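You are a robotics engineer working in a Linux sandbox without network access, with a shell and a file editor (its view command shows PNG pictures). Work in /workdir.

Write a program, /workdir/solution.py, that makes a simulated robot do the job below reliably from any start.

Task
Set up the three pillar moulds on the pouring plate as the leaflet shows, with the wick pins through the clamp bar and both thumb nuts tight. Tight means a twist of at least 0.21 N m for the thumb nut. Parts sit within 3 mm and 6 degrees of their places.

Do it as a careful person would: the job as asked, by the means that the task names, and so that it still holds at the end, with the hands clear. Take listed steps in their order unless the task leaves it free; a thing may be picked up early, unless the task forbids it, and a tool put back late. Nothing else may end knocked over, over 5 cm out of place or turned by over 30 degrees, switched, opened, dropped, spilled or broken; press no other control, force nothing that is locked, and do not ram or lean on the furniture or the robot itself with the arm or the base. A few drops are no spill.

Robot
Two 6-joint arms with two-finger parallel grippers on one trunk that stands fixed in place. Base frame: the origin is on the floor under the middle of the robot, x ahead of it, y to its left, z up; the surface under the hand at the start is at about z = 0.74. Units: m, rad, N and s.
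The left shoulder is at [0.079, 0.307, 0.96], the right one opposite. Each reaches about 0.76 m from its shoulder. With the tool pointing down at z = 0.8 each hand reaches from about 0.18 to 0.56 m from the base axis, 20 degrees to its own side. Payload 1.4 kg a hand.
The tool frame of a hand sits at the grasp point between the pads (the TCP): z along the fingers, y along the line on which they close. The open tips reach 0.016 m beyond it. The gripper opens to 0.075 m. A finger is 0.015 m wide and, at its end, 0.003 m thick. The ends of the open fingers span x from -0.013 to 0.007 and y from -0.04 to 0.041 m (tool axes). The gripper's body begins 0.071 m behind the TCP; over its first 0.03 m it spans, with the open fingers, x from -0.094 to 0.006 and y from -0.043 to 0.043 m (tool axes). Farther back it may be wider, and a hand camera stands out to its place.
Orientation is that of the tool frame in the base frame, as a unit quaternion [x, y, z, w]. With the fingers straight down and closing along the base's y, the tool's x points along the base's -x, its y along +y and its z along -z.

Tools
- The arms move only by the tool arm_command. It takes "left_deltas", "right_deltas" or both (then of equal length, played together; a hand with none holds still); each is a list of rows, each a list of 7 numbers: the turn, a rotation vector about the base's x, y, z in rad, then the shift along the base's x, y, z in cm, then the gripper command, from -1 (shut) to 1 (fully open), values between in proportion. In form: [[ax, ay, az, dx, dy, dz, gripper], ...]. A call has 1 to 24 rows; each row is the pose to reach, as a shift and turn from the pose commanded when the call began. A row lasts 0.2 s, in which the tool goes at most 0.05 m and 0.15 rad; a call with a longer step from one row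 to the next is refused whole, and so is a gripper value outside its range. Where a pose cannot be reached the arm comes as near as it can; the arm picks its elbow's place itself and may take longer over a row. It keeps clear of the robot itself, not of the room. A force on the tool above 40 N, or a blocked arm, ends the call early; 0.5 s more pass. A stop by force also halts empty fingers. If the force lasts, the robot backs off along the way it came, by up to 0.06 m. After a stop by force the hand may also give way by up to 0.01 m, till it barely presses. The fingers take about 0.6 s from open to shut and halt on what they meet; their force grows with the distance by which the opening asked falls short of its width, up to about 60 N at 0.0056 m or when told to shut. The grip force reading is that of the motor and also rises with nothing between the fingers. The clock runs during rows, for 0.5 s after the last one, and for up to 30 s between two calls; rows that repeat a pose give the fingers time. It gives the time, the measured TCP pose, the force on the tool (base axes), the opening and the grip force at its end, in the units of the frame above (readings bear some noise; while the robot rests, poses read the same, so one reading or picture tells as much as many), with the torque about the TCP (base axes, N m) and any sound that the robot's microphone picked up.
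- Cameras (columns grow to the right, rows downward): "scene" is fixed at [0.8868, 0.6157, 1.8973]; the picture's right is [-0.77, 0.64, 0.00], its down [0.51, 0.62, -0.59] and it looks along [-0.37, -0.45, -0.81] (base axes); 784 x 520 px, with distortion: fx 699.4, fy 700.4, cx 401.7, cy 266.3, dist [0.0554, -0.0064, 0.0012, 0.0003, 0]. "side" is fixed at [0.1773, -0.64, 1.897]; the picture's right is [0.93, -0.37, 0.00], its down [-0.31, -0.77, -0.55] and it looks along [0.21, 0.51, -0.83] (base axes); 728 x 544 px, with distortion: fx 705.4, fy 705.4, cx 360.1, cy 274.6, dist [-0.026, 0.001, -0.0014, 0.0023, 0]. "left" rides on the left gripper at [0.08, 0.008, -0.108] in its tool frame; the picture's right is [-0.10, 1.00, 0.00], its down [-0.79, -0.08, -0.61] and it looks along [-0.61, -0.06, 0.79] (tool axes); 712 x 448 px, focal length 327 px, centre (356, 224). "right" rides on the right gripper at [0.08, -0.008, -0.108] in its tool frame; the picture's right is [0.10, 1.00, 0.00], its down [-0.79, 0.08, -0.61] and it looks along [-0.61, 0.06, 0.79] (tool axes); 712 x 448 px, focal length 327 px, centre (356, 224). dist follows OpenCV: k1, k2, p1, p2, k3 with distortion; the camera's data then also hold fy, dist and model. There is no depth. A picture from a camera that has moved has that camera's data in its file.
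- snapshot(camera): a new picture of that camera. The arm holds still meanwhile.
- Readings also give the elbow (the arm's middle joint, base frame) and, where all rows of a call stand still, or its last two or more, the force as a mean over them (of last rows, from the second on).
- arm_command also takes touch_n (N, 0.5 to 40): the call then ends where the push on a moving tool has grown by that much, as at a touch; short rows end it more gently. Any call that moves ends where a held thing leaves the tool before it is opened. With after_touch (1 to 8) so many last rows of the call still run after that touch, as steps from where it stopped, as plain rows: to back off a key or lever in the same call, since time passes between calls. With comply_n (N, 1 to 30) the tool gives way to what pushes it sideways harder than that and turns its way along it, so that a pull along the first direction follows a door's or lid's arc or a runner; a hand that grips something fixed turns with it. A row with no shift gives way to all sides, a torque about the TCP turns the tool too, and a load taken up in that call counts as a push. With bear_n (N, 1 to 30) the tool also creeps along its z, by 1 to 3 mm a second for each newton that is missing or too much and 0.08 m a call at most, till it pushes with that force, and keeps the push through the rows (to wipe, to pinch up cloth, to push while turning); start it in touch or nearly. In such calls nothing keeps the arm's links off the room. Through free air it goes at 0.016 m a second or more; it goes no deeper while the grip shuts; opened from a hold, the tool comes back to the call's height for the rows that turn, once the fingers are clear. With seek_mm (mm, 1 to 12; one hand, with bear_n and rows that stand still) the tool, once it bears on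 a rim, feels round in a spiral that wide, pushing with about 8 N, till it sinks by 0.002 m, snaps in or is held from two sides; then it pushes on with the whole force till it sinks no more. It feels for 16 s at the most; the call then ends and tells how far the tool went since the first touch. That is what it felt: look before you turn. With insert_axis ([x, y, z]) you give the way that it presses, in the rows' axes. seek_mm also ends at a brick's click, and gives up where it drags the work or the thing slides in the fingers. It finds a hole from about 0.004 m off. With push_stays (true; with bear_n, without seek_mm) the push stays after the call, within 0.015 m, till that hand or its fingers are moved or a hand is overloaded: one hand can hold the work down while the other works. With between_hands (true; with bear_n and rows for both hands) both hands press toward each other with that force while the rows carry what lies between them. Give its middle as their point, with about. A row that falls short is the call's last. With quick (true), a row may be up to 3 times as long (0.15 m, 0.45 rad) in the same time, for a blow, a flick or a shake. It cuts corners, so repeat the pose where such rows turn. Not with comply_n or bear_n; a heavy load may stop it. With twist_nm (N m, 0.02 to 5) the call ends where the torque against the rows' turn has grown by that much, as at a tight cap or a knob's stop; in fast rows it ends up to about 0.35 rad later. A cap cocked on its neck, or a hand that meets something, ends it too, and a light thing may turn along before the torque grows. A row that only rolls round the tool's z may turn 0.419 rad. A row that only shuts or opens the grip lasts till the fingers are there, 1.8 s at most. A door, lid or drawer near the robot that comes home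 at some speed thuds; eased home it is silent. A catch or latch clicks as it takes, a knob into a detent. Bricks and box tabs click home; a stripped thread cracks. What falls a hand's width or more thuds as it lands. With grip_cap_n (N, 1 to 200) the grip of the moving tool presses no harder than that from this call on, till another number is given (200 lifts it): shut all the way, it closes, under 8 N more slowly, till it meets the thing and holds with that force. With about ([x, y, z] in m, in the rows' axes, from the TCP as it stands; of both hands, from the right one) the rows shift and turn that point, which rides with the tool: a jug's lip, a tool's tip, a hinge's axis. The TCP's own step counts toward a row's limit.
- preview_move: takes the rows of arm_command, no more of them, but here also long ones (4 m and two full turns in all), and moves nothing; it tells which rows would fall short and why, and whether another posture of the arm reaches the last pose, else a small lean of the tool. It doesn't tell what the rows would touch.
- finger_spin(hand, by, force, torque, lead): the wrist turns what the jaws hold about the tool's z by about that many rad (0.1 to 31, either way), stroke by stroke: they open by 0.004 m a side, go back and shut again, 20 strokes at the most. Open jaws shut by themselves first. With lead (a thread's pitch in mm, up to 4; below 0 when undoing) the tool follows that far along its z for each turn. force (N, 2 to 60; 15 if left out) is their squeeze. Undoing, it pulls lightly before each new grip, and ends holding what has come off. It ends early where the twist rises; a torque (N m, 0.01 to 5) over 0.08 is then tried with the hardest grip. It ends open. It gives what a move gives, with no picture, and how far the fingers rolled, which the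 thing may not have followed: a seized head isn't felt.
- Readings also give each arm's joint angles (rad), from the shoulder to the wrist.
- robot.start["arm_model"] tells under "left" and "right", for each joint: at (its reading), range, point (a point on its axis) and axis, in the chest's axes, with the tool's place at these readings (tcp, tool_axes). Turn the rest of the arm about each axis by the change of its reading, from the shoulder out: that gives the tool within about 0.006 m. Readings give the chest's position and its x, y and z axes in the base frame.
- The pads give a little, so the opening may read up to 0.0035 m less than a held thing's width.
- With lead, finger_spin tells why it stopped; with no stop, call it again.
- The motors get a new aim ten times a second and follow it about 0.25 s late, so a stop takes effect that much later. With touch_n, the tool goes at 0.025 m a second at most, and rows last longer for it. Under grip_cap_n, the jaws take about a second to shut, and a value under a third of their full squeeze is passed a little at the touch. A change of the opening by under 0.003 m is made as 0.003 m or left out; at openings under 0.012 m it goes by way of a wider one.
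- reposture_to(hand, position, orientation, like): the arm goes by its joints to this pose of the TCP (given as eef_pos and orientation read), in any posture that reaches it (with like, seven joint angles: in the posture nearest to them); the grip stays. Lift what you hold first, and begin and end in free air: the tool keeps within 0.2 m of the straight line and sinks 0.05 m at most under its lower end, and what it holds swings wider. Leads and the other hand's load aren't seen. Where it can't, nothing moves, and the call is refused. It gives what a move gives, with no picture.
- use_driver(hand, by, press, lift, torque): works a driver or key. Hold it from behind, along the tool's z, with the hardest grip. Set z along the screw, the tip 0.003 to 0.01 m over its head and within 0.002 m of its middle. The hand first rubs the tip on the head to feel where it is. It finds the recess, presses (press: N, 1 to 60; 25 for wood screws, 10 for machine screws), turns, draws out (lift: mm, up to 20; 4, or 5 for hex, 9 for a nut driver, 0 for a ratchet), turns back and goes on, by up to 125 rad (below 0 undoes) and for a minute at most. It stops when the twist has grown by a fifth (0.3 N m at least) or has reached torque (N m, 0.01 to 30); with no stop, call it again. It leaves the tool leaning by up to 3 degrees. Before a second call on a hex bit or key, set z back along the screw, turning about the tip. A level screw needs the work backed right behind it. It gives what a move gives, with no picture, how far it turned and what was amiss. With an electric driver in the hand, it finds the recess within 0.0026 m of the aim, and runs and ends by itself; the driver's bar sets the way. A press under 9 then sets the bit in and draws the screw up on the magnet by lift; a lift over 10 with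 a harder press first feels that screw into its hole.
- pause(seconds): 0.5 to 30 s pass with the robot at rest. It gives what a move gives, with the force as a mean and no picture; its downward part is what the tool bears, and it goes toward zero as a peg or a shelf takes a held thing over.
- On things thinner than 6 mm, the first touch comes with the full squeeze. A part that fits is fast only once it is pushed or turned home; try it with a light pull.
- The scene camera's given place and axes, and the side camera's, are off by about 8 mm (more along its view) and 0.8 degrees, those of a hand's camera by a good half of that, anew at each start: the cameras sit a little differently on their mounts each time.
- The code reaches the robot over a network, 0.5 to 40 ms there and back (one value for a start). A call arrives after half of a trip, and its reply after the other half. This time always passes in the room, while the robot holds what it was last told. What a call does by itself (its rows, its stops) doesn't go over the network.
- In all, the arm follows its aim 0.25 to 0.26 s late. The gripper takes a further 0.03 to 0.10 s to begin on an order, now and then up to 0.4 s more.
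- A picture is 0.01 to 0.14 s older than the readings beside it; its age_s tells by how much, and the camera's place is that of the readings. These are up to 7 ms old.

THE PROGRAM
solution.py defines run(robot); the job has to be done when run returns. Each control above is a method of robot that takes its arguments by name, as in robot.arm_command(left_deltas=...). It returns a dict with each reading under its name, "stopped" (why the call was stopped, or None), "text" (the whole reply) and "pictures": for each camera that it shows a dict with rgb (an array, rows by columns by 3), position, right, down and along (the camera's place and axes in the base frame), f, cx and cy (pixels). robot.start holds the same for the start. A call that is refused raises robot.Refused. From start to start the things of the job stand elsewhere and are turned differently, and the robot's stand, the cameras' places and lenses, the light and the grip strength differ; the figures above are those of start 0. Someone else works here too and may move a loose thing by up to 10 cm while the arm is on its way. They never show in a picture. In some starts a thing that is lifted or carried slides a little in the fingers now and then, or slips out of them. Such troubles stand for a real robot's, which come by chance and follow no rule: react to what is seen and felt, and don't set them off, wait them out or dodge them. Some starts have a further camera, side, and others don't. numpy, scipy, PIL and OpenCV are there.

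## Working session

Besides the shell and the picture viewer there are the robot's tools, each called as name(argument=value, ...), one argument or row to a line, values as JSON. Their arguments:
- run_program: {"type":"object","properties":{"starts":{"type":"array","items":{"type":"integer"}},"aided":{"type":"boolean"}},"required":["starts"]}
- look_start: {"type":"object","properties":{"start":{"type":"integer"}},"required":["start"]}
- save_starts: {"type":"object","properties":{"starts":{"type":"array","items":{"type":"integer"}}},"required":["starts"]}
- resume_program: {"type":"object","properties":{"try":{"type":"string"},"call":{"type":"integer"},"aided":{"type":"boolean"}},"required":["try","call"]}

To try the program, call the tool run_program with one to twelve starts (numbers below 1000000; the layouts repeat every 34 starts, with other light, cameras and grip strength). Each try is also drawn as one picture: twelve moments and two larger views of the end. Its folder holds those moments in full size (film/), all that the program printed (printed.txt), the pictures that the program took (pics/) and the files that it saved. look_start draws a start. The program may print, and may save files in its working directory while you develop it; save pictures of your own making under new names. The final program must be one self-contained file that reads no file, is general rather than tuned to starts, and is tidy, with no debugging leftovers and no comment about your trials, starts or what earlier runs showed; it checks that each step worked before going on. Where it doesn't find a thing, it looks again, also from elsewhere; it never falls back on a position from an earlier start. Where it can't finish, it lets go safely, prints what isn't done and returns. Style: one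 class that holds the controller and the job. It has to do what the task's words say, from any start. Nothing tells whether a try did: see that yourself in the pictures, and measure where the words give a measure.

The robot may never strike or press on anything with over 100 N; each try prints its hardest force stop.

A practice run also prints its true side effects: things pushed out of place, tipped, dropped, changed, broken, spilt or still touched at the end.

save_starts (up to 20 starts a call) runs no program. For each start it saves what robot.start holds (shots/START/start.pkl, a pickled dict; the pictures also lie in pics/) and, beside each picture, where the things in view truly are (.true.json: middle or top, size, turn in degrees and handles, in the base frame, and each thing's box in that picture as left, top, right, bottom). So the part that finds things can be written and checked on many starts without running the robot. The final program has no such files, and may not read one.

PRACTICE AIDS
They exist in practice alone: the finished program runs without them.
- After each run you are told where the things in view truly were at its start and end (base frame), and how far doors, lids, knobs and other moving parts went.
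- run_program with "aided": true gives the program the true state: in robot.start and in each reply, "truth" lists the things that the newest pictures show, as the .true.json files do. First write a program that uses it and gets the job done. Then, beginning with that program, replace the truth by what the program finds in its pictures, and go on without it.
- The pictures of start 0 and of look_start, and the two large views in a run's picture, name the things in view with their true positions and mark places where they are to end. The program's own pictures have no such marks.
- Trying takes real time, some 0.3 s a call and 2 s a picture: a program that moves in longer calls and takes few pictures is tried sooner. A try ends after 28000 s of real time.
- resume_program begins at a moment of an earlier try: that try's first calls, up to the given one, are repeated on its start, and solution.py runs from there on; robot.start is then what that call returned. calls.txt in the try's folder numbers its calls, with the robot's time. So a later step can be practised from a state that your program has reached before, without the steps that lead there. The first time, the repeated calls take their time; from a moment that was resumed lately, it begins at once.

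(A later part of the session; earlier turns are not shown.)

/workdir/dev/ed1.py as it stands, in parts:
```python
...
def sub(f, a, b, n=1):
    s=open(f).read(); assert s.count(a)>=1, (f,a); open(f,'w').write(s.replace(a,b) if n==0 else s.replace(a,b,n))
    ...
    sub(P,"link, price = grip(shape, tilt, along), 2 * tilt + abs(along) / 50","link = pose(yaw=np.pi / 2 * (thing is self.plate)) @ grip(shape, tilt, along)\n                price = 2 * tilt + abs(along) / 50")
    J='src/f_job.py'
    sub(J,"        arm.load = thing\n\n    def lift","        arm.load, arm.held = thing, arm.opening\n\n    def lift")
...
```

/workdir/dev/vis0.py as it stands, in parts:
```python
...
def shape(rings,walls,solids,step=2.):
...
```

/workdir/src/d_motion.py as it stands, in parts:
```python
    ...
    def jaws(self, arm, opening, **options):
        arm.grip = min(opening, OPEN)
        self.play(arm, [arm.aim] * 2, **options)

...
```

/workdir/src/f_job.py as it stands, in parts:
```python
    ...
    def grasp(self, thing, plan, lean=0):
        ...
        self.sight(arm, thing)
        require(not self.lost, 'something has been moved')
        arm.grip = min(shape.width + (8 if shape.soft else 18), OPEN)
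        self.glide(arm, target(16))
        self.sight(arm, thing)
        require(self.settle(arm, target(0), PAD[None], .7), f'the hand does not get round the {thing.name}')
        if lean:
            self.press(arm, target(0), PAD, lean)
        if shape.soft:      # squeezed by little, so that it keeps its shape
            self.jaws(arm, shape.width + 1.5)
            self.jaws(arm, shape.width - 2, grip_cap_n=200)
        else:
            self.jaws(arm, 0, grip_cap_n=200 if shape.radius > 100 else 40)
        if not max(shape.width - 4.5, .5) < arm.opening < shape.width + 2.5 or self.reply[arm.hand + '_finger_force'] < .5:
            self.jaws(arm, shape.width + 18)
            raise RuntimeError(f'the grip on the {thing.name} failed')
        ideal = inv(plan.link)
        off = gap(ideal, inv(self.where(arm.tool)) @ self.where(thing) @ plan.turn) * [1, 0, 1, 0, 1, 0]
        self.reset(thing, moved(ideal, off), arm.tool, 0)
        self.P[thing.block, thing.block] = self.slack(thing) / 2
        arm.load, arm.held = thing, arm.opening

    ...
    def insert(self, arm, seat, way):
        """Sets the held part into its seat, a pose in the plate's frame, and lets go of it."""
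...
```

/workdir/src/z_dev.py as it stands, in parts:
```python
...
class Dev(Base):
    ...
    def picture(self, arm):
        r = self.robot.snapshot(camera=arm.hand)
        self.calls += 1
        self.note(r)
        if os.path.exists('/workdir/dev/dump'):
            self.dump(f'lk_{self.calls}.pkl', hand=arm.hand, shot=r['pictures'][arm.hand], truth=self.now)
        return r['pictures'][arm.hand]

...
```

run_program(
  starts=[0,14,28,12,6,33,23,10,1,17,30,20],
  aided=true,
)

```text
start 0: the program ran to its end; ended at 413 s after 191 calls; force stops 0; side effects: none; picture: runs/040_start0/film.png
truly, at the start (base frame, m): pouring plate middle [0.514, 0.046, 0.822], turned -89.0 degrees; hexagon seal middle [0.45, 0.274, 0.761], turned -89.0 degrees; wick pin middle [0.548, 0.366, 0.805], turned -89.0 degrees; hexagon mould tube middle [0.359, -0.187, 0.793], turned -89.0 degrees; round seal middle [0.35, 0.272, 0.761], turned -89.0 degrees; wick pin middle [0.448, 0.364, 0.805], turned -89.0 degrees; round mould tube middle [0.559, -0.184, 0.793], turned -89.0 degrees; square seal middle [0.55, 0.276, 0.761], turned -89.0 degrees; wick pin middle [0.348, 0.362, 0.805], turned -89.0 degrees; square mould tube middle [0.459, -0.186, 0.793], turned -89.0 degrees; clamp bar middle [0.371, 0.065, 0.757], turned -98.0 degrees; nylon collar middle [0.36, -0.277, 0.755], turned -89.0 degrees; nylon collar middle [0.425, -0.276, 0.755], turned -89.0 degrees; thumb nut middle [0.495, -0.275, 0.758], turned -89.0 degrees; thumb nut middle [0.565, -0.274, 0.758], turned -89.0 degrees; pillar mould work board middle [0.454, 0.044, 0.745], turned -89.0 degrees
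truly, at the end (base frame, m): pouring plate middle [0.514, 0.046, 0.822], turned -89.0 degrees; hexagon seal middle [0.513, 0.123, 0.775], turned -149.0 degrees; wick pin middle [0.548, 0.366, 0.805], turned -89.0 degrees; hexagon mould tube middle [0.359, -0.187, 0.793], turned -89.0 degrees; round seal middle [0.349, 0.273, 0.761], turned -89.0 degrees; wick pin middle [0.448, 0.364, 0.805], turned -89.0 degrees; round mould tube middle [0.559, -0.184, 0.793], turned -89.0 degrees; square seal middle [0.55, 0.276, 0.761], turned -89.0 degrees; wick pin middle [0.348, 0.362, 0.805], turned -89.0 degrees; square mould tube middle [0.459, -0.186, 0.793], turned -89.0 degrees; clamp bar middle [0.371, 0.063, 0.757], turned -98.0 degrees; nylon collar middle [0.36, -0.277, 0.755], turned -89.0 degrees; nylon collar middle [0.425, -0.276, 0.755], turned -89.0 degrees; thumb nut middle [0.495, -0.275, 0.758], turned -89.0 degrees; thumb nut middle [0.565, -0.274, 0.758], turned -89.0 degrees; lavender pane middle [0.603, 0.57, 0.807], turned -90.0 degrees
TROUBLE 36 the left arm was stopped
TROUBLE 39 the hexagon seal is not where it was
TROUBLE 73 the right arm was stopped
TROUBLE 77 the plate is not where it was
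TROUBLE 88 the plate is not where it was
TROUBLE 99 the plate is not where it was
FAILED hexagon seal at the hexagon pocket the plate is not where it was
TROUBLE 115 the hexagon seal is not where it was

start 14: the program ran to its end; ended at 282 s after 173 calls; force stops 0; side effects: none; picture: runs/040_start14/film.png
truly, at the start (base frame, m): pouring plate middle [0.563, 0.041, 0.822], turned -91.0 degrees; hexagon seal middle [0.507, 0.272, 0.761], turned -91.0 degrees; wick pin middle [0.608, 0.361, 0.805], turned -91.0 degrees; hexagon mould tube middle [0.398, -0.186, 0.793], turned -91.0 degrees; round seal middle [0.407, 0.274, 0.761], turned -91.0 degrees; wick pin middle [0.508, 0.362, 0.805], turned -91.0 degrees; round mould tube middle [0.598, -0.189, 0.793], turned -91.0 degrees; square seal middle [0.607, 0.271, 0.761], turned -91.0 degrees; wick pin middle [0.408, 0.364, 0.805], turned -91.0 degrees; square mould tube middle [0.498, -0.187, 0.793], turned -91.0 degrees; clamp bar middle [0.413, 0.044, 0.757], turned -91.0 degrees; nylon collar middle [0.397, -0.276, 0.755], turned -91.0 degrees; nylon collar middle [0.462, -0.277, 0.755], turned -91.0 degrees; thumb nut middle [0.532, -0.278, 0.758], turned -91.0 degrees; thumb nut middle [0.602, -0.279, 0.758], turned -91.0 degrees; pillar mould work board middle [0.503, 0.042, 0.745], turned -91.0 degrees
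truly, at the end (base frame, m): pouring plate middle [0.524, 0.047, 0.822], turned -89.0 degrees; hexagon seal middle [0.523, 0.124, 0.773], turned -89.0 degrees; wick pin middle [0.608, 0.361, 0.805], turned -91.0 degrees; hexagon mould tube middle [0.398, -0.186, 0.793], turned -91.0 degrees; round seal middle [0.524, 0.046, 0.773], turned -94.0 degrees; wick pin middle [0.508, 0.362, 0.805], turned -91.0 degrees; round mould tube middle [0.598, -0.189, 0.793], turned -91.0 degrees; square seal middle [0.5, 0.276, 0.761], turned -91.0 degrees; wick pin middle [0.408, 0.364, 0.805], turned -91.0 degrees; square mould tube middle [0.498, -0.187, 0.793], turned -91.0 degrees; clamp bar middle [0.413, 0.044, 0.757], turned -91.0 degrees; nylon collar middle [0.397, -0.276, 0.755], turned -91.0 degrees; nylon collar middle [0.462, -0.277, 0.755], turned -91.0 degrees; thumb nut middle [0.532, -0.278, 0.758], turned -91.0 degrees; thumb nut middle [0.602, -0.279, 0.758], turned -91.0 degrees
TROUBLE 43 the plate slipped out of the fingers
TROUBLE 54 the plate slipped out of the fingers
TROUBLE 67 the left arm was stopped
TROUBLE 70 the hexagon seal is not where it was
TROUBLE 87 the left arm was stopped
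TROUBLE 138 the left arm was stopped
TROUBLE 141 the square seal is not where it was
TROUBLE 150 the left arm was stopped
TROUBLE 153 the square seal is not where it was
TROUBLE 167 the left arm was stopped
TROUBLE 170 the square seal is not where it was
FAILED square seal at the square pocket the square seal is not where it was

start 28: the program ran to its end; ended at 133 s after 81 calls; force stops 0; side effects: none; picture: runs/040_start28/film.png
truly, at the start (base frame, m): pouring plate middle [0.508, 0.08, 0.822], turned -90.0 degrees; hexagon seal middle [0.448, 0.31, 0.761], turned -90.0 degrees; wick pin middle [0.548, 0.4, 0.805], turned -90.0 degrees; hexagon mould tube middle [0.348, -0.15, 0.793], turned -90.0 degrees; round seal middle [0.348, 0.31, 0.761], turned -90.0 degrees; wick pin middle [0.448, 0.4, 0.805], turned -90.0 degrees; round mould tube middle [0.548, -0.15, 0.793], turned -90.0 degrees; square seal middle [0.548, 0.31, 0.761], turned -90.0 degrees; wick pin middle [0.348, 0.4, 0.805], turned -90.0 degrees; square mould tube middle [0.448, -0.15, 0.793], turned -90.0 degrees; clamp bar middle [0.358, 0.08, 0.757], turned -90.0 degrees; nylon collar middle [0.348, -0.24, 0.755], turned -90.0 degrees; nylon collar middle [0.413, -0.24, 0.755], turned -90.0 degrees; thumb nut middle [0.483, -0.24, 0.758], turned -90.0 degrees; thumb nut middle [0.553, -0.24, 0.758], turned -90.0 degrees; lavender pane middle [0.603, 0.57, 0.807], turned -90.0 degrees
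truly, at the end (base frame, m): pouring plate middle [0.508, 0.08, 0.822], turned -90.0 degrees; hexagon seal middle [0.448, 0.32, 0.761], turned -90.0 degrees; wick pin middle [0.548, 0.4, 0.805], turned -90.0 degrees; hexagon mould tube middle [0.348, -0.15, 0.793], turned -90.0 degrees; round seal middle [0.348, 0.31, 0.761], turned -90.0 degrees; wick pin middle [0.448, 0.4, 0.805], turned -90.0 degrees; round mould tube middle [0.548, -0.15, 0.793], turned -90.0 degrees; square seal middle [0.548, 0.31, 0.761], turned -90.0 degrees; wick pin middle [0.348, 0.4, 0.805], turned -90.0 degrees; square mould tube middle [0.448, -0.15, 0.793], turned -90.0 degrees; clamp bar middle [0.358, 0.08, 0.757], turned -90.0 degrees; nylon collar middle [0.348, -0.24, 0.755], turned -90.0 degrees; nylon collar middle [0.413, -0.24, 0.755], turned -90.0 degrees; thumb nut middle [0.483, -0.24, 0.758], turned -90.0 degrees; thumb nut middle [0.553, -0.24, 0.758], turned -90.0 degrees; lavender pane middle [0.603, 0.57, 0.807], turned -90.0 degrees
TROUBLE 32 the left arm was stopped
TROUBLE 40 the left arm was stopped
TROUBLE 52 the left arm was stopped
TROUBLE 65 the left arm was stopped
TROUBLE 75 the left arm was stopped
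TROUBLE 78 the hexagon seal is not where it was
FAILED hexagon seal at the hexagon pocket the hexagon seal is not where it was

start 12: the program ran to its end; ended at 1000 s after 578 calls; force stops 0; side effects: none; picture: runs/040_start12/film.png
truly, at the start (base frame, m): pouring plate middle [0.41, 0.125, 0.822], turned -91.0 degrees; hexagon seal middle [0.355, 0.356, 0.761], turned -91.0 degrees; wick pin middle [0.456, 0.444, 0.805], turned -91.0 degrees; hexagon mould tube middle [0.246, -0.102, 0.793], turned -91.0 degrees; round seal middle [0.255, 0.357, 0.761], turned -91.0 degrees; wick pin middle [0.356, 0.446, 0.805], turned -91.0 degrees; round mould tube middle [0.446, -0.106, 0.793], turned -91.0 degrees; square seal middle [0.455, 0.354, 0.761], turned -91.0 degrees; wick pin middle [0.256, 0.447, 0.805], turned -91.0 degrees; square mould tube middle [0.346, -0.104, 0.793], turned -91.0 degrees; clamp bar middle [0.307, 0.099, 0.757], turned 91.0 degrees; nylon collar middle [0.245, -0.192, 0.755], turned -91.0 degrees; nylon collar middle [0.31, -0.194, 0.755], turned -91.0 degrees; thumb nut middle [0.38, -0.195, 0.758], turned -91.0 degrees; thumb nut middle [0.45, -0.196, 0.758], turned -91.0 degrees; lavender pane middle [0.503, 0.62, 0.807], turned -90.0 degrees
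truly, at the end (base frame, m): pouring plate middle [0.41, 0.125, 0.822], turned -91.0 degrees; hexagon seal middle [0.412, 0.203, 0.773], turned -151.0 degrees; wick pin middle [0.411, 0.203, 0.829], turned -176.0 degrees; hexagon mould tube middle [0.412, 0.203, 0.817], turned -92.0 degrees; round seal middle [0.409, 0.125, 0.773], turned -156.0 degrees; wick pin middle [0.409, 0.125, 0.829], turned -159.0 degrees; round mould tube middle [0.409, 0.125, 0.817], turned -86.0 degrees; square seal middle [0.408, 0.047, 0.773], turned -92.0 degrees; wick pin middle [0.407, 0.047, 0.829], turned -98.0 degrees; square mould tube middle [0.408, 0.048, 0.817], turned -92.0 degrees; clamp bar middle [0.41, 0.126, 0.866], turned 88.0 degrees; nylon collar middle [0.406, -0.005, 0.876], turned -129.0 degrees; nylon collar middle [0.414, 0.255, 0.876], turned -25.0 degrees; thumb nut middle [0.413, 0.255, 0.888], turned -89.0 degrees; thumb nut middle [0.407, -0.005, 0.888], turned -37.0 degrees; lavender pane middle [0.503, 0.62, 0.807], turned -90.0 degrees
TROUBLE 43 the left arm was stopped

start 6: the program ran to its end; ended at 1065 s after 671 calls; force stops 0; side effects: none; picture: runs/040_start6/film.png
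truly, at the start (base frame, m): pouring plate middle [0.551, 0.145, 0.822], turned -92.0 degrees; hexagon seal middle [0.497, 0.377, 0.761], turned -92.0 degrees; wick pin middle [0.6, 0.464, 0.805], turned -92.0 degrees; hexagon mould tube middle [0.384, -0.08, 0.793], turned -92.0 degrees; round seal middle [0.397, 0.379, 0.761], turned -92.0 degrees; wick pin middle [0.5, 0.466, 0.805], turned -92.0 degrees; round mould tube middle [0.584, -0.086, 0.793], turned -92.0 degrees; square seal middle [0.597, 0.374, 0.761], turned -92.0 degrees; wick pin middle [0.4, 0.469, 0.805], turned -92.0 degrees; square mould tube middle [0.484, -0.083, 0.793], turned -92.0 degrees; clamp bar middle [0.418, 0.151, 0.757], turned -103.0 degrees; nylon collar middle [0.381, -0.17, 0.755], turned -92.0 degrees; nylon collar middle [0.446, -0.172, 0.755], turned -92.0 degrees; thumb nut middle [0.516, -0.174, 0.758], turned -92.0 degrees; thumb nut middle [0.586, -0.176, 0.758], turned -92.0 degrees
truly, at the end (base frame, m): pouring plate middle [0.499, 0.149, 0.822], turned -92.0 degrees; hexagon seal middle [0.502, 0.227, 0.773], turned -152.0 degrees; wick pin middle [0.498, 0.149, 0.829], turned -117.0 degrees; hexagon mould tube middle [0.502, 0.227, 0.817], turned -93.0 degrees; round seal middle [0.498, 0.149, 0.773], turned -60.0 degrees; wick pin middle [0.502, 0.227, 0.829], turned -157.0 degrees; round mould tube middle [0.498, 0.149, 0.817], turned -84.0 degrees; square seal middle [0.496, 0.071, 0.773], turned -93.0 degrees; wick pin middle [0.495, 0.071, 0.829], turned -143.0 degrees; square mould tube middle [0.495, 0.071, 0.817], turned -93.0 degrees; clamp bar middle [0.499, 0.15, 0.866], turned 88.0 degrees; nylon collar middle [0.493, 0.019, 0.876], turned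 -74.0 degrees; nylon collar middle [0.505, 0.279, 0.876], turned -46.0 degrees; thumb nut middle [0.504, 0.279, 0.888], turned -93.0 degrees; thumb nut middle [0.494, 0.019, 0.888], turned -51.0 degrees
TROUBLE 67 the left arm was stopped
TROUBLE 78 the left arm was stopped
TROUBLE 88 the left arm was stopped
TROUBLE 112 the left arm was stopped

start 33: the program ran to its end; ended at 132 s after 74 calls; force stops 0; side effects: mr seal hexagon is still touched; picture: runs/040_start33/film.png
truly, at the start (base frame, m): pouring plate middle [0.464, 0.23, 0.822], turned -91.0 degrees; hexagon seal middle [0.409, 0.461, 0.761], turned -91.0 degrees; wick pin middle [0.511, 0.549, 0.805], turned -91.0 degrees; hexagon mould tube middle [0.3, 0.003, 0.793], turned -91.0 degrees; round seal middle [0.309, 0.463, 0.761], turned -91.0 degrees; wick pin middle [0.411, 0.551, 0.805], turned -91.0 degrees; round mould tube middle [0.5, -0.001, 0.793], turned -91.0 degrees; square seal middle [0.509, 0.459, 0.761], turned -91.0 degrees; wick pin middle [0.311, 0.553, 0.805], turned -91.0 degrees; square mould tube middle [0.4, 0.001, 0.793], turned -91.0 degrees; clamp bar middle [0.314, 0.233, 0.757], turned -91.0 degrees; nylon collar middle [0.298, -0.087, 0.755], turned -91.0 degrees; nylon collar middle [0.363, -0.088, 0.755], turned -91.0 degrees; thumb nut middle [0.433, -0.09, 0.758], turned -91.0 degrees; thumb nut middle [0.503, -0.091, 0.758], turned -91.0 degrees; pillar mould work board middle [0.404, 0.231, 0.745], turned -91.0 degrees
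truly, at the end (base frame, m): pouring plate middle [0.464, 0.23, 0.822], turned -91.0 degrees; hexagon seal middle [0.245, 0.448, 1.012], turned -82.0 degrees; wick pin middle [0.511, 0.549, 0.805], turned -91.0 degrees; hexagon mould tube middle [0.3, 0.003, 0.793], turned -91.0 degrees; round seal middle [0.309, 0.463, 0.761], turned -91.0 degrees; wick pin middle [0.411, 0.551, 0.805], turned -91.0 degrees; round mould tube middle [0.5, -0.001, 0.793], turned -91.0 degrees; square seal middle [0.509, 0.459, 0.761], turned -91.0 degrees; wick pin middle [0.311, 0.553, 0.805], turned -91.0 degrees; square mould tube middle [0.4, 0.001, 0.793], turned -91.0 degrees; clamp bar middle [0.314, 0.233, 0.757], turned -91.0 degrees; nylon collar middle [0.298, -0.087, 0.755], turned -91.0 degrees; nylon collar middle [0.363, -0.088, 0.755], turned -91.0 degrees; thumb nut middle [0.433, -0.09, 0.758], turned -91.0 degrees; thumb nut middle [0.503, -0.091, 0.758], turned -91.0 degrees; pillar mould work board middle [0.404, 0.231, 0.745], turned -91.0 degrees
TROUBLE 35 the left arm was stopped
TROUBLE 43 the left arm was stopped
TROUBLE 51 the left arm was stopped
TROUBLE 60 the left arm was stopped
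TROUBLE 63 the hexagon seal is not where it was
TROUBLE 72 the left arm was stopped
FAILED hexagon seal at the hexagon pocket the left arm was stopped

start 23: the program ran to its end; ended at 322 s after 203 calls; force stops 0; side effects: none; picture: runs/040_start23/film.png
truly, at the start (base frame, m): pouring plate middle [0.565, 0.295, 0.822], turned -92.0 degrees; hexagon seal middle [0.511, 0.526, 0.761], turned -92.0 degrees; wick pin middle [0.614, 0.613, 0.805], turned -92.0 degrees; hexagon mould tube middle [0.398, 0.069, 0.793], turned -92.0 degrees; round seal middle [0.411, 0.529, 0.761], turned -92.0 degrees; wick pin middle [0.514, 0.616, 0.805], turned -92.0 degrees; round mould tube middle [0.598, 0.063, 0.793], turned -92.0 degrees; square seal middle [0.611, 0.523, 0.761], turned -92.0 degrees; wick pin middle [0.414, 0.619, 0.805], turned -92.0 degrees; square mould tube middle [0.498, 0.066, 0.793], turned -92.0 degrees; clamp bar middle [0.441, 0.269, 0.757], turned -73.0 degrees; nylon collar middle [0.395, -0.021, 0.755], turned -92.0 degrees; nylon collar middle [0.46, -0.023, 0.755], turned -92.0 degrees; thumb nut middle [0.53, -0.025, 0.758], turned -92.0 degrees; thumb nut middle [0.6, -0.027, 0.758], turned -92.0 degrees; pillar mould work board middle [0.505, 0.296, 0.745], turned -92.0 degrees
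truly, at the end (base frame, m): pouring plate middle [0.491, 0.296, 0.822], turned -92.0 degrees; hexagon seal middle [0.494, 0.375, 0.773], turned -92.0 degrees; wick pin middle [0.614, 0.613, 0.805], turned -92.0 degrees; hexagon mould tube middle [0.398, 0.069, 0.793], turned -92.0 degrees; round seal middle [0.491, 0.296, 0.773], turned -100.0 degrees; wick pin middle [0.514, 0.616, 0.805], turned -92.0 degrees; round mould tube middle [0.598, 0.063, 0.793], turned -92.0 degrees; square seal middle [0.524, 0.515, 0.761], turned -93.0 degrees; wick pin middle [0.414, 0.619, 0.805], turned -92.0 degrees; square mould tube middle [0.498, 0.066, 0.793], turned -92.0 degrees; clamp bar middle [0.39, 0.3, 0.757], turned 88.0 degrees; nylon collar middle [0.395, -0.021, 0.755], turned -92.0 degrees; nylon collar middle [0.46, -0.023, 0.755], turned -92.0 degrees; thumb nut middle [0.53, -0.025, 0.758], turned -92.0 degrees; thumb nut middle [0.6, -0.027, 0.758], turned -92.0 degrees; pillar mould work board middle [0.505, 0.296, 0.745], turned -92.0 degrees
TROUBLE 70 the left arm was stopped
TROUBLE 73 the hexagon seal is not where it was
TROUBLE 84 the left arm was stopped
TROUBLE 110 the left arm was stopped
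TROUBLE 133 the left arm was stopped
TROUBLE 169 the left arm was stopped
TROUBLE 172 the square seal is not where it was
TROUBLE 183 the left arm was stopped
TROUBLE 186 the square seal is not where it was
TROUBLE 197 the left arm was stopped
TROUBLE 200 the square seal is not where it was
FAILED square seal at the square pocket the square seal is not where it was

start 10: the program ran to its end; ended at 318 s after 196 calls; force stops 0; side effects: mr seal round is still touched; picture: runs/040_start10/film.png
truly, at the start (base frame, m): pouring plate middle [0.557, 0.148, 0.822], turned -93.0 degrees; hexagon seal middle [0.508, 0.38, 0.761], turned -93.0 degrees; wick pin middle [0.612, 0.466, 0.805], turned -93.0 degrees; hexagon mould tube middle [0.386, -0.074, 0.793], turned -93.0 degrees; round seal middle [0.408, 0.385, 0.761], turned -93.0 degrees; wick pin middle [0.512, 0.47, 0.805], turned -93.0 degrees; round mould tube middle [0.586, -0.084, 0.793], turned -93.0 degrees; square seal middle [0.608, 0.376, 0.761], turned -93.0 degrees; wick pin middle [0.412, 0.475, 0.805], turned -93.0 degrees; square mould tube middle [0.486, -0.079, 0.793], turned -93.0 degrees; clamp bar middle [0.407, 0.155, 0.757], turned -93.0 degrees; nylon collar middle [0.382, -0.164, 0.755], turned -93.0 degrees; nylon collar middle [0.446, -0.167, 0.755], turned -93.0 degrees; thumb nut middle [0.516, -0.171, 0.758], turned -93.0 degrees; thumb nut middle [0.586, -0.174, 0.758], turned -93.0 degrees; pillar mould work board middle [0.497, 0.151, 0.745], turned -93.0 degrees
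truly, at the end (base frame, m): pouring plate middle [0.492, 0.155, 0.822], turned -97.0 degrees; hexagon seal middle [0.501, 0.232, 0.773], turned -97.0 degrees; wick pin middle [0.612, 0.466, 0.805], turned -93.0 degrees; hexagon mould tube middle [0.386, -0.074, 0.793], turned -93.0 degrees; round seal middle [0.242, 0.463, 1.015], turned -62.0 degrees; wick pin middle [0.512, 0.47, 0.805], turned -93.0 degrees; round mould tube middle [0.586, -0.084, 0.793], turned -93.0 degrees; square seal middle [0.608, 0.376, 0.761], turned -93.0 degrees; wick pin middle [0.412, 0.475, 0.805], turned -93.0 degrees; square mould tube middle [0.486, -0.079, 0.793], turned -93.0 degrees; clamp bar middle [0.365, 0.15, 0.757], turned -91.0 degrees; nylon collar middle [0.381, -0.164, 0.755], turned -93.0 degrees; nylon collar middle [0.446, -0.167, 0.755], turned -93.0 degrees; thumb nut middle [0.516, -0.171, 0.758], turned -93.0 degrees; thumb nut middle [0.586, -0.174, 0.758], turned -93.0 degrees
TROUBLE 40 the plate slipped out of the fingers
TROUBLE 49 the clamp bar is not where it was
TROUBLE 88 the left arm was stopped
TROUBLE 91 the hexagon seal is not where it was
TROUBLE 102 the left arm was stopped
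TROUBLE 110 the left arm was stopped
TROUBLE 123 the left arm was stopped
TROUBLE 150 the left arm was stopped
TROUBLE 158 the left arm was stopped
TROUBLE 167 the left arm was stopped
TROUBLE 178 the left arm was stopped
TROUBLE 186 the left arm was stopped
TROUBLE 194 the left arm was stopped
FAILED round seal at the round pocket the left arm was stopped

start 1: the program ran to its end; ended at 167 s after 109 calls; force stops 0; side effects: mr seal hexagon is still touched; picture: runs/040_start1/film.png
truly, at the start (base frame, m): pouring plate middle [0.558, 0.18, 0.822], turned -90.0 degrees; hexagon seal middle [0.498, 0.41, 0.761], turned -90.0 degrees; wick pin middle [0.598, 0.5, 0.805], turned -90.0 degrees; hexagon mould tube middle [0.398, -0.05, 0.793], turned -90.0 degrees; round seal middle [0.398, 0.41, 0.761], turned -90.0 degrees; wick pin middle [0.498, 0.5, 0.805], turned -90.0 degrees; round mould tube middle [0.598, -0.05, 0.793], turned -90.0 degrees; square seal middle [0.598, 0.41, 0.761], turned -90.0 degrees; wick pin middle [0.398, 0.5, 0.805], turned -90.0 degrees; square mould tube middle [0.498, -0.05, 0.793], turned -90.0 degrees; clamp bar middle [0.408, 0.18, 0.757], turned -90.0 degrees; nylon collar middle [0.398, -0.14, 0.755], turned -90.0 degrees; nylon collar middle [0.463, -0.14, 0.755], turned -90.0 degrees; thumb nut middle [0.533, -0.14, 0.758], turned -90.0 degrees; thumb nut middle [0.603, -0.14, 0.758], turned -90.0 degrees; pillar mould work board middle [0.498, 0.18, 0.745], turned -90.0 degrees
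truly, at the end (base frame, m): pouring plate middle [0.513, 0.18, 0.822], turned -90.0 degrees; hexagon seal middle [0.248, 0.45, 1.012], turned -20.0 degrees; wick pin middle [0.598, 0.5, 0.805], turned -90.0 degrees; hexagon mould tube middle [0.398, -0.05, 0.793], turned -90.0 degrees; round seal middle [0.398, 0.41, 0.761], turned -90.0 degrees; wick pin middle [0.498, 0.5, 0.805], turned -90.0 degrees; round mould tube middle [0.598, -0.05, 0.793], turned -90.0 degrees; square seal middle [0.598, 0.41, 0.761], turned -90.0 degrees; wick pin middle [0.398, 0.5, 0.805], turned -90.0 degrees; square mould tube middle [0.498, -0.05, 0.793], turned -90.0 degrees; clamp bar middle [0.408, 0.18, 0.757], turned -90.0 degrees; nylon collar middle [0.398, -0.14, 0.755], turned -90.0 degrees; nylon collar middle [0.463, -0.14, 0.755], turned -90.0 degrees; thumb nut middle [0.533, -0.14, 0.758], turned -90.0 degrees; thumb nut middle [0.603, -0.14, 0.758], turned -90.0 degrees
TROUBLE 55 the left arm was stopped
TROUBLE 63 the left arm was stopped
TROUBLE 72 the left arm was stopped
TROUBLE 84 the left arm was stopped
TROUBLE 92 the left arm was stopped
TROUBLE 107 the left arm was stopped
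FAILED hexagon seal at the hexagon pocket the left arm was stopped

start 17: the program ran to its end; ended at 189 s after 119 calls; force stops 0; side effects: mr seal hexagon is still touched; picture: runs/040_start17/film.png
truly, at the start (base frame, m): pouring plate middle [0.553, 0.275, 0.822], turned -90.0 degrees; hexagon seal middle [0.491, 0.504, 0.761], turned -90.0 degrees; wick pin middle [0.59, 0.595, 0.805], turned -90.0 degrees; hexagon mould tube middle [0.394, 0.043, 0.793], turned -90.0 degrees; round seal middle [0.391, 0.503, 0.761], turned -90.0 degrees; wick pin middle [0.49, 0.594, 0.805], turned -90.0 degrees; round mould tube middle [0.594, 0.045, 0.793], turned -90.0 degrees; square seal middle [0.591, 0.505, 0.761], turned -90.0 degrees; wick pin middle [0.39, 0.593, 0.805], turned -90.0 degrees; square mould tube middle [0.494, 0.044, 0.793], turned -90.0 degrees; clamp bar middle [0.466, 0.279, 0.757], turned 91.0 degrees; nylon collar middle [0.395, -0.047, 0.755], turned -90.0 degrees; nylon collar middle [0.46, -0.046, 0.755], turned -90.0 degrees; thumb nut middle [0.53, -0.046, 0.758], turned -90.0 degrees; thumb nut middle [0.6, -0.045, 0.758], turned -90.0 degrees; pillar mould work board middle [0.493, 0.274, 0.745], turned -90.0 degrees
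truly, at the end (base frame, m): pouring plate middle [0.524, 0.276, 0.822], turned -91.0 degrees; hexagon seal middle [0.251, 0.448, 1.009], turned -17.0 degrees; wick pin middle [0.59, 0.595, 0.805], turned -90.0 degrees; hexagon mould tube middle [0.394, 0.043, 0.793], turned -90.0 degrees; round seal middle [0.391, 0.503, 0.761], turned -90.0 degrees; wick pin middle [0.49, 0.594, 0.805], turned -90.0 degrees; round mould tube middle [0.594, 0.045, 0.793], turned -90.0 degrees; square seal middle [0.591, 0.505, 0.761], turned -90.0 degrees; wick pin middle [0.39, 0.593, 0.805], turned -90.0 degrees; square mould tube middle [0.494, 0.044, 0.793], turned -90.0 degrees; clamp bar middle [0.404, 0.272, 0.757], turned 91.0 degrees; nylon collar middle [0.395, -0.047, 0.755], turned -90.0 degrees; nylon collar middle [0.46, -0.046, 0.755], turned -90.0 degrees; thumb nut middle [0.53, -0.046, 0.758], turned -90.0 degrees; thumb nut middle [0.6, -0.045, 0.758], turned -90.0 degrees; pillar mould work board middle [0.493, 0.274, 0.745], turned -90.0 degrees
TROUBLE 72 the left arm was stopped
TROUBLE 81 the left arm was stopped
TROUBLE 90 the grip on the hexagon seal failed
TROUBLE 98 the left arm was stopped
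TROUBLE 106 the left arm was stopped
TROUBLE 117 the left arm was stopped
FAILED hexagon seal at the hexagon pocket the left arm was stopped

start 30: the program ran to its end; ended at 943 s after 570 calls; force stops 0; side effects: none; picture: runs/040_start30/film.png
truly, at the start (base frame, m): pouring plate middle [0.413, 0.254, 0.822], turned -91.0 degrees; hexagon seal middle [0.358, 0.485, 0.761], turned -91.0 degrees; wick pin middle [0.461, 0.573, 0.805], turned -91.0 degrees; hexagon mould tube middle [0.247, 0.028, 0.793], turned -91.0 degrees; round seal middle [0.258, 0.488, 0.761], turned -91.0 degrees; wick pin middle [0.361, 0.575, 0.805], turned -91.0 degrees; round mould tube middle [0.447, 0.023, 0.793], turned -91.0 degrees; square seal middle [0.458, 0.483, 0.761], turned -91.0 degrees; wick pin middle [0.261, 0.578, 0.805], turned -91.0 degrees; square mould tube middle [0.347, 0.026, 0.793], turned -91.0 degrees; clamp bar middle [0.263, 0.258, 0.757], turned -91.0 degrees; nylon collar middle [0.244, -0.062, 0.755], turned -91.0 degrees; nylon collar middle [0.309, -0.063, 0.755], turned -91.0 degrees; thumb nut middle [0.379, -0.065, 0.758], turned -91.0 degrees; thumb nut middle [0.449, -0.067, 0.758], turned -91.0 degrees; pillar mould work board middle [0.353, 0.256, 0.745], turned -91.0 degrees
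truly, at the end (base frame, m): pouring plate middle [0.412, 0.254, 0.822], turned -92.0 degrees; hexagon seal middle [0.414, 0.333, 0.773], turned -151.0 degrees; wick pin middle [0.414, 0.333, 0.829], turned -177.0 degrees; hexagon mould tube middle [0.414, 0.333, 0.817], turned -92.0 degrees; round seal middle [0.412, 0.255, 0.773], turned -106.0 degrees; wick pin middle [0.412, 0.255, 0.829], turned -147.0 degrees; round mould tube middle [0.411, 0.255, 0.817], turned -57.0 degrees; square seal middle [0.41, 0.176, 0.773], turned -92.0 degrees; wick pin middle [0.41, 0.176, 0.829], turned -122.0 degrees; square mould tube middle [0.41, 0.176, 0.817], turned -92.0 degrees; clamp bar middle [0.413, 0.255, 0.866], turned -92.0 degrees; nylon collar middle [0.409, 0.125, 0.876], turned -138.0 degrees; nylon collar middle [0.417, 0.384, 0.876], turned 73.0 degrees; thumb nut middle [0.416, 0.384, 0.888], turned -37.0 degrees; thumb nut middle [0.409, 0.124, 0.888], turned -71.0 degrees; pillar mould work board middle [0.353, 0.256, 0.745], turned -91.0 degrees
TROUBLE 42 the left arm was stopped
TROUBLE 65 the left arm was stopped

start 20: the program ran to its end; ended at 1098 s after 688 calls; force stops 0; side effects: none; picture: runs/040_start20/film.png
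truly, at the start (base frame, m): pouring plate middle [0.465, 0.139, 0.822], turned -92.0 degrees; hexagon seal middle [0.412, 0.371, 0.761], turned -92.0 degrees; wick pin middle [0.515, 0.458, 0.805], turned -92.0 degrees; hexagon mould tube middle [0.297, -0.085, 0.793], turned -92.0 degrees; round seal middle [0.312, 0.374, 0.761], turned -92.0 degrees; wick pin middle [0.415, 0.461, 0.805], turned -92.0 degrees; round mould tube middle [0.497, -0.092, 0.793], turned -92.0 degrees; square seal middle [0.512, 0.368, 0.761], turned -92.0 degrees; wick pin middle [0.315, 0.464, 0.805], turned -92.0 degrees; square mould tube middle [0.397, -0.089, 0.793], turned -92.0 degrees; clamp bar middle [0.315, 0.144, 0.757], turned -92.0 degrees; nylon collar middle [0.294, -0.175, 0.755], turned -92.0 degrees; nylon collar middle [0.359, -0.178, 0.755], turned -92.0 degrees; thumb nut middle [0.429, -0.18, 0.758], turned -92.0 degrees; thumb nut middle [0.499, -0.182, 0.758], turned -92.0 degrees; lavender pane middle [0.553, 0.62, 0.807], turned -90.0 degrees
truly, at the end (base frame, m): pouring plate middle [0.465, 0.139, 0.822], turned -92.0 degrees; hexagon seal middle [0.468, 0.218, 0.773], turned -152.0 degrees; wick pin middle [0.468, 0.218, 0.829], turned -147.0 degrees; hexagon mould tube middle [0.468, 0.218, 0.817], turned -93.0 degrees; round seal middle [0.465, 0.139, 0.773], turned 161.0 degrees; wick pin middle [0.465, 0.139, 0.829], turned -138.0 degrees; round mould tube middle [0.465, 0.14, 0.817], turned -69.0 degrees; square seal middle [0.462, 0.061, 0.773], turned -92.0 degrees; wick pin middle [0.462, 0.062, 0.829], turned -174.0 degrees; square mould tube middle [0.462, 0.061, 0.817], turned -3.0 degrees; clamp bar middle [0.465, 0.139, 0.866],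 turned -92.0 degrees; nylon collar middle [0.46, 0.01, 0.876], turned -49.0 degrees; nylon collar middle [0.47, 0.269, 0.876], turned -30.0 degrees; thumb nut middle [0.469, 0.269, 0.888], turned -60.0 degrees; thumb nut middle [0.46, 0.009, 0.888], turned -59.0 degrees; lavender pane middle [0.553, 0.62, 0.807], turned -90.0 degrees
TROUBLE 42 the left arm was stopped
TROUBLE 50 the left arm was stopped
TROUBLE 59 the left arm was stopped
TROUBLE 70 the left arm was stopped
TROUBLE 95 the left arm was stopped
TROUBLE 128 the left arm was stopped
TROUBLE 131 the square seal is not where it was
TROUBLE 143 the left arm was stopped
TROUBLE 146 the square seal is not where it was
```

```bash
cd /workdir; python3 - <<'E'
import sys; sys.path.insert(0,'/workdir/dev')
from ed1 import sub
J='src/f_job.py'
sub(J,'''        if shape.soft:      # squeezed by little, so that it keeps its shape
            self.jaws(arm, shape.width + 1.5)
            self.jaws(arm, shape.width - 2, grip_cap_n=200)
        else:
            self.jaws(arm, 0, grip_cap_n=200 if shape.radius > 100 else 40)
        if not max(shape.width - 4.5, .5) < arm.opening < shape.width + 2.5 or self.reply[arm.hand + '_finger_force'] < .5:
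''','''        self.jaws(arm, 0, grip_cap_n=10 if shape.soft else 200 if shape.radius > 100 else 40)
        if not (.6 * shape.width if shape.soft else max(shape.width - 4.5, .5)) < arm.opening < shape.width + 2.5:
''')
E
python3 dev/ins.py 'seal' 040 | grep -v "^28\|^33\|^1 \|^17" | sed 's/!!e left arm was stopped/!S/g; s/!!al is not where it was/!W/g' | cut -c1-60,150-330 | head -0; python3 dev/ins.py 'pin|bar' 040 | cut -c1-200; sed -n '/look 7[0-9] /,/look 10[0-9] /p' runs/040_start0/log.txt | cut -c1-200
```

```text
6 wic L10 j2.1/49.6 (0.4 z-1.2 t0.0 F3.6) | T 0[-79. 3.3 78.] (0.3 z-0.6 t1.1)
6 wic L20 j2.1/36.0 (0.5 z-0.5 t0.1 F4.0) | T 0[0. 0. 78.] (0.6 z-0.2 t1.4)
6 wic L20 j1.7/50.4 (0.4 z-0.5 t0.4 F5.4) | T 0[78. -3.1 78.] (0.3 z-0.3 t1.0)
6 cla L0 j21.5/49.8 (0.8 z21.9 t0.2 F0.5) (0.4 z12.3 t0.3 F-0.3) (1.1 z-0.3 t0.4 F6.6) | T 0[-1. 0. 115.] (0.4 z1.1 t0.4)
12 wic L0 j1.8/52.0 (0.7 z-1.1 t0.2 F4.4) | T 0[-78. -0.2 78.] (0.7 z-0.1 t0.2)
12 wic L0 j1.8/51.6 (0.8 z-0.9 t0.2 F4.9) | T 0[0. -1. 78.] (0.6 z-0.4 t0.0)
12 wic L0 j1.8/51.9 (0.3 z-1.2 t0.3 F4.9) | T 0[78. -0.8 78.] (0.2 z-0.9 t0.6)
12 cla L0 j21.4/52.1 (0.9 z22.6 t0.3 F-0.7) (0.7 z12.3 t0.3 F0.0) (0.5 z-1.4 t0.2 F7.2) | T 0[0. 0. 115.] (0.3 z0.2 t1.2)
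20 wic L10 j1.8/50.8 (0.3 z-0.7 t0.5 F4.9) | T 0[-78.1 -0.4 78.] (0.3 z-0.4 t1.1)
20 wic L10 j1.9/51.0 (1.3 z4.9 t0.6 F5.9) (0.4 z-0.7 t0.1 F4.4) | T 0[0. 0. 78.] (0.5 z-0.0 t0.5)
20 wic L20 j2.2/50.9 (0.4 z-0.2 t0.3 F5.6) | T 0[78.1 -0.6 78.] (0.1 z-0.7 t0.8)
20 cla L10 j21.3/51.0 (0.7 z23.8 t0.1 F-0.4) (0.3 z13.2 t0.4 F-0.3) (0.5 z0.1 t0.1 F6.5) | T 0[0. 0. 115.] (0.4 z0.5 t0.2)
30 wic L10 j2.2/36.2 (0.5 z-1.0 t0.2 F4.5) | T 0[-79. -0.7 78.] (0.3 z-0.6 t0.8)
30 wic L0 j2.0/37.6 (0.8 z-1.0 t0.2 F4.6) | T 0[-1. -1. 78.] (0.5 z-0.6 t0.2)
30 wic L0 j2.0/36.2 (0.6 z-0.2 t0.2 F5.0) | T 0[78. -0.3 78.] (1.0 z0.0 t0.4)
30 cla L0 j21.3/58.6 (0.4 z23.2 t0.2 F-0.7) (0.3 z11.6 t0.2 F0.5) (0.0 z-1.2 t0.1 F7.5) | T 0[0. -1. 115.] (0.4 z0.7 t0.6)
  look 71 right t=139.9 [-0.4 -0.2  1.2] [-0.  0.  0.] ppl0.86 wpi1.08 sse1.00 wpi1.06 hse1.00 0.3  slid [ 0.1 -0.  -0.1] [-0.1  0.2 -0. ]
    off [ 0.3  1.1 -0.6] [-0.1 -0.2 -0.3] [[0.6, 0.9, 2.8]]
    off [ 0.3  1.1 -0.6] [-0.1 -0.2 -0.3] [[0.6, 0.9, 2.8]]
  look 73 right t=141.1 [-0.5 -0.6 -0.7] [-0.   0.1  0.1] ppl0.87 wpi1.07 sse1.02 wpi1.04 hse1.01 0.3  slid [ 0.  -0.  -0.1] [-0.   0.1 -0. ]
   ! 73 141.1 stopped in row 1 (right hand): the held thing left the tool; the commanded pose is now the measured one {} [501. 119. 790.] 38.2
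   cmp hexagon seal [508.2 123.  773. ] [-4.8  0.  -0. ] 30.7 -148.0 tilt 0 rel [-77.    0.2  22. ]
 TROUBLE 73 141.1 RuntimeError('the right arm was stopped')
  look 77 right t=144.9 [-0.4  0.2 -0.3] [-0.1  0.   0.1] ppl0.69 wpi1.08 sse1.02 wpi1.06 hse0.92 0.3  slid [17.7 -2.2  6.9] [-1.  -1.3  0.1]
 TROUBLE 77 144.9 RuntimeError('the plate is not where it was')
  look 83 left t=162.2 [-0.   0.7 -0.5] [0.1 0.1 0. ] ppl0.87 cba1.10 0.1 
  look 88 right t=177.9 [ 1.1 -0.4 -0. ] [-0.1 -0.1 -0.2] ppl0.64 sse1.02 wpi1.08 hse0.74 0.3  slid [19.2  1.7 10.1] [-1.4 -0.6  1.2]
 TROUBLE 88 177.9 RuntimeError('the plate is not where it was')
  look 94 left t=195.7 [ 0.3  0.3 -0.2] [0.1 0.  0. ] ppl0.88 cba1.10 0.1 
  look 99 right t=211.5 [ 0.5 -0.4 -0.1] [-0. -0. -0.] ppl0.67 sse1.02 wpi1.09 hse1.03 0.3  slid [15.7  1.4  7.5] [-0.6 -1.3  0.3]
 TROUBLE 99 211.5 RuntimeError('the plate is not where it was')
FAILED hexagon seal at the hexagon pocket the plate is not where it was
  look 104 left t=227.8 [-0.   0.2  0.1] [0.1 0.  0. ] ppl0.87 cba1.11 0.1 
```

```bash
cd /workdir; for s in 14 10 6 1 17 23; do echo == $s; sed -n '/grasp plate/,/STEP 2/p' runs/040_start$s/log.txt | cut -c1-190 | grep -v CHECK | head -32; done
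```

```text
== 14
 grasp plate 1.2 left 30
  look 27 left t=84.2 [-0.8  0.9  1.1] [-0.1  0.2  0.1] ppl0.96 sse1.14 rtu1.12 0.2 
  look 29 left t=86.1 [ 0.2 -1.6 -0.1] [-0.   0.1  0.3] ppl0.90 rtu0.70 0.2 
  settle True 11 [[-0.1, -1.2, -0.0]] sag [-0. -2.  6. -1. -0. -2.] fr [2. 7. 3. 3. 4. 3.]
  jaws 64.4 59.9
  FORGET plate [536.  40. 753.] 0.9040213356892062
   ! 43 99.9 stopped in row 6 (left hand): the held thing left the tool; the commanded pose is now the measured one {} [533.  40. 781.] 0.0
 TROUBLE 43 99.9 RuntimeError('the plate slipped out of the fingers')
  look 46 left t=104.8 [-13.7  -0.8  -0.3] [ 0.1  0.1 -0.1] ppl0.75 cba1.13 sse1.10 htu1.09 0.4 
 grasp plate 1.2 left 30
  look 48 left t=115.5 [-0.4  1.6 -0.3] [-0.1 -0.2  0.1] ppl0.88 sse1.13 rtu1.12 0.2 
  look 50 left t=117.4 [-1.2 -0.4  0.4] [ 0.1  0.  -0.2] ppl0.93 rtu1.12 0.2 
  jaws 64.4 59.9
  FORGET plate [487.  44. 754.] 0.9295501658864465
   ! 54 125.3 stopped in row 14 (left hand): the held thing left the tool; the commanded pose is now the measured one {} [483.  44. 782.] 0.0
 TROUBLE 54 125.3 RuntimeError('the plate slipped out of the fingers')
  look 57 left t=130.1 UNALIGNED [0. 0. 0.] [0. 0. 0.]  0.3 
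  look 59 left t=131.2 [-9.1 -1.3  0.5] [ 0.   0.2 -0. ] ppl1.03 cba1.16 0.4 
STEP 2 hexagon seal at the hexagon pocket
== 10
 grasp plate 0.7 left 20
  look 31 left t=89.7 [-0.8  0.2 -0.4] [-0.1 -0.   0.1] ppl0.91 sse1.06 rtu1.04 0.2 
  look 33 left t=91.5 [-0.6 -1.6 -0.2] [ 0.1  0.1 -0.2] ppl0.88 0.2 
  settle True 4 [[-0.3, -0.6, 0.3]] sag [ 0.  1. -1.  1. -1. -0.] fr [3. 7. 5. 4. 4. 3.]
  jaws 64.4 59.1
  FORGET plate [519. 147. 754.] 0.8831054622008236
   ! 40 100.1 stopped in row 9 (left hand): the held thing left the tool; the commanded pose is now the measured one {} [517. 148. 782.] 0.0
 TROUBLE 40 100.1 RuntimeError('the plate slipped out of the fingers')
  look 43 left t=104.5 UNALIGNED [0. 0. 0.] [0. 0. 0.]  0.4 
  look 45 left t=105.6 [-13.   -1.8  -0.7] [-0.   0.   1.2] ppl1.02 cba0.91 stu1.11 htu1.02 0.5 
 grasp clamp bar 1.4 left 0
  look 47 left t=116.4 [-0.8 -0.5 -0.3] [ 0.  -0.1  0.1] ppl0.93 cba1.14 rtu1.08 0.2 
  FORGET clamp bar [400. 153. 751.] 0.20101054233104007
  look 49 left t=118.2 [-0.7  0.2  0.8] [ 0.  -0.2  0. ] ppl0.90 cba0.20 0.2 
  FORGET clamp bar [400. 153. 751.] 0.20101054233104007
 TROUBLE 49 118.2 RuntimeError('the clamp bar is not where it was')
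  look 51 left t=123.9 [ 0.6 -0.  -0.6] [-0.2 -0.3  0. ] ppl1.05 rse1.07 stu1.11 htu1.08 0.1 
  finds [('clamp bar', 0.73, [440.0, 212.0]), ('clamp bar', 0.73, [440.0, 212.0]), ('clamp bar', 0.57, [441.0, 243.0]), ('clamp bar', 0.56, [441.0, 243.0])] 50
 grasp clamp bar 1.5 left 0
  look 53 left t=140.4 [ 0.1 -1.  -0.5] [-0.2  0.1  0.1] ppl0.96 cba1.13 0.2 
  look 55 left t=142.2 [ 0.1 -0.7 -0.6] [-0.   0.1  0. ] ppl0.87 cba1.12 0.2 
  jaws 21.2 58.9
  look 60 left t=148.3 [-0.2  0.9  0.2] [-0.1 -0.   0.1] ppl0.89 rtu1.10 cba1.13 0.1  slid [0.2 0.  0.1] [ 0.  -0.1 -0. ]
  look 66 left t=155.6 [-0.3  1.1 -1. ] [-0.1 -0.2 -0. ] ppl0.92 rtu1.06 cba1.10 0.3 
   cmp clamp bar [358.7 150.8 757. ] [-6.3  0.8  0. ] -91.5 -91.0 tilt 0 rel [   3. -182.    6.]
 grasp plate 0.6 left 10
  look 68 left t=161.2 [-1.   0.6 -0.8] [-0.2  0.  -0.2] ppl0.95 sse1.06 0.2 
  look 70 left t=163.0 [-0.4 -0.1 -0.9] [-0.1  0.   0. ] ppl0.90 0.2 
  jaws 64.4 58.7
  look 81 left t=179.0 [-2.  -0.4  0.2] [-0.  0.  0.] ppl0.94 hse1.07 sse1.01 rtu1.05 0.2 
   cmp plate [482.6 154.6 822.2] [-9.4 -0.4  0.2] -96.6 -97.0 tilt 0 rel [-0.  0. 71.]
STEP 2 hexagon seal at the hexagon pocket
== 6
 grasp plate 0.5 left 10
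  look 47 left t=108.0 [-1.1  1.5 -0.1] [-0.1  0.2  0. ] ppl0.96 sse1.11 rtu1.03 0.3 
  look 49 left t=109.8 [-0.6  1.3 -0.2] [ 0.  0. -0.] ppl0.93 0.2 
  jaws 64.6 49.7
  look 60 left t=124.7 [0.5 0.6 0. ] [0.  0.  0.1] ppl0.96 sse1.03 rtu1.09 0.2 
   cmp plate [489.1 148.9 822.3] [-9.9 -0.1  0.3] -90.2 -92.0 tilt 0 rel [ 0.  0. 71.]
STEP 2 hexagon seal at the hexagon pocket
== 1
 grasp plate 0.5 left 10
  look 29 left t=77.7 [-1.1  1.8 -0.5] [-0.1  0.   0.1] ppl0.99 sse1.11 rtu1.02 0.3 
  look 31 left t=79.5 [-0.3 -0.9 -0. ] [ 0.1 -0.   0. ] ppl0.95 0.2 
  jaws 64.7 51.0
  look 44 left t=96.1 [-3.1  0.2 -0.3] [-0.1 -0.   0.1] ppl1.00 sse1.06 rtu1.10 0.3 
   cmp plate [496.8 182.9 822.3] [-16.2   2.9   0.3] -90.1 -90.0 tilt 0 rel [ 0.  0. 71.]
STEP 2 hexagon seal at the hexagon pocket
== 17
 grasp plate 0.4 left 10
  look 51 left t=108.9 [-1.2  0.1  0.6] [ 0. -0.  0.] ppl0.91 sse1.07 0.2 
  look 53 left t=110.6 [ 0.1  0.4 -0.7] [0.1 0.1 0.1] ppl0.83 0.2 
  jaws 64.4 60.2
  look 65 left t=126.0 [-1.6  0.6  0.1] [0.1 0.1 0.2] ppl0.90 sse1.07 rtu0.99 0.2 
   cmp plate [506.3 267.7 822.3] [-17.7  -8.3   0.3] -91.6 -91.0 tilt 0 rel [-0.  0. 71.]
STEP 2 hexagon seal at the hexagon pocket
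== 23
 grasp plate 0.5 left 10
  look 49 left t=121.7 [-0.1  1.1 -0.5] [0.  0.2 0.4] ppl0.97 sse0.92 rtu0.98 0.2 
  look 51 left t=123.6 [ 0.  -0.6 -0.4] [-0.   0.  -0.2] ppl0.95 0.2 
  jaws 64.6 53.9
  look 63 left t=140.3 [ 1.  -0.1 -0.3] [-0.1  0.  -0.2] ppl0.97 sse0.84 rtu1.09 0.5 
   cmp plate [487.3 298.7 822.2] [-3.7  2.7  0.2] -91.3 -92.0 tilt 0 rel [ 0. -0. 71.]
STEP 2 hexagon seal at the hexagon pocket
```

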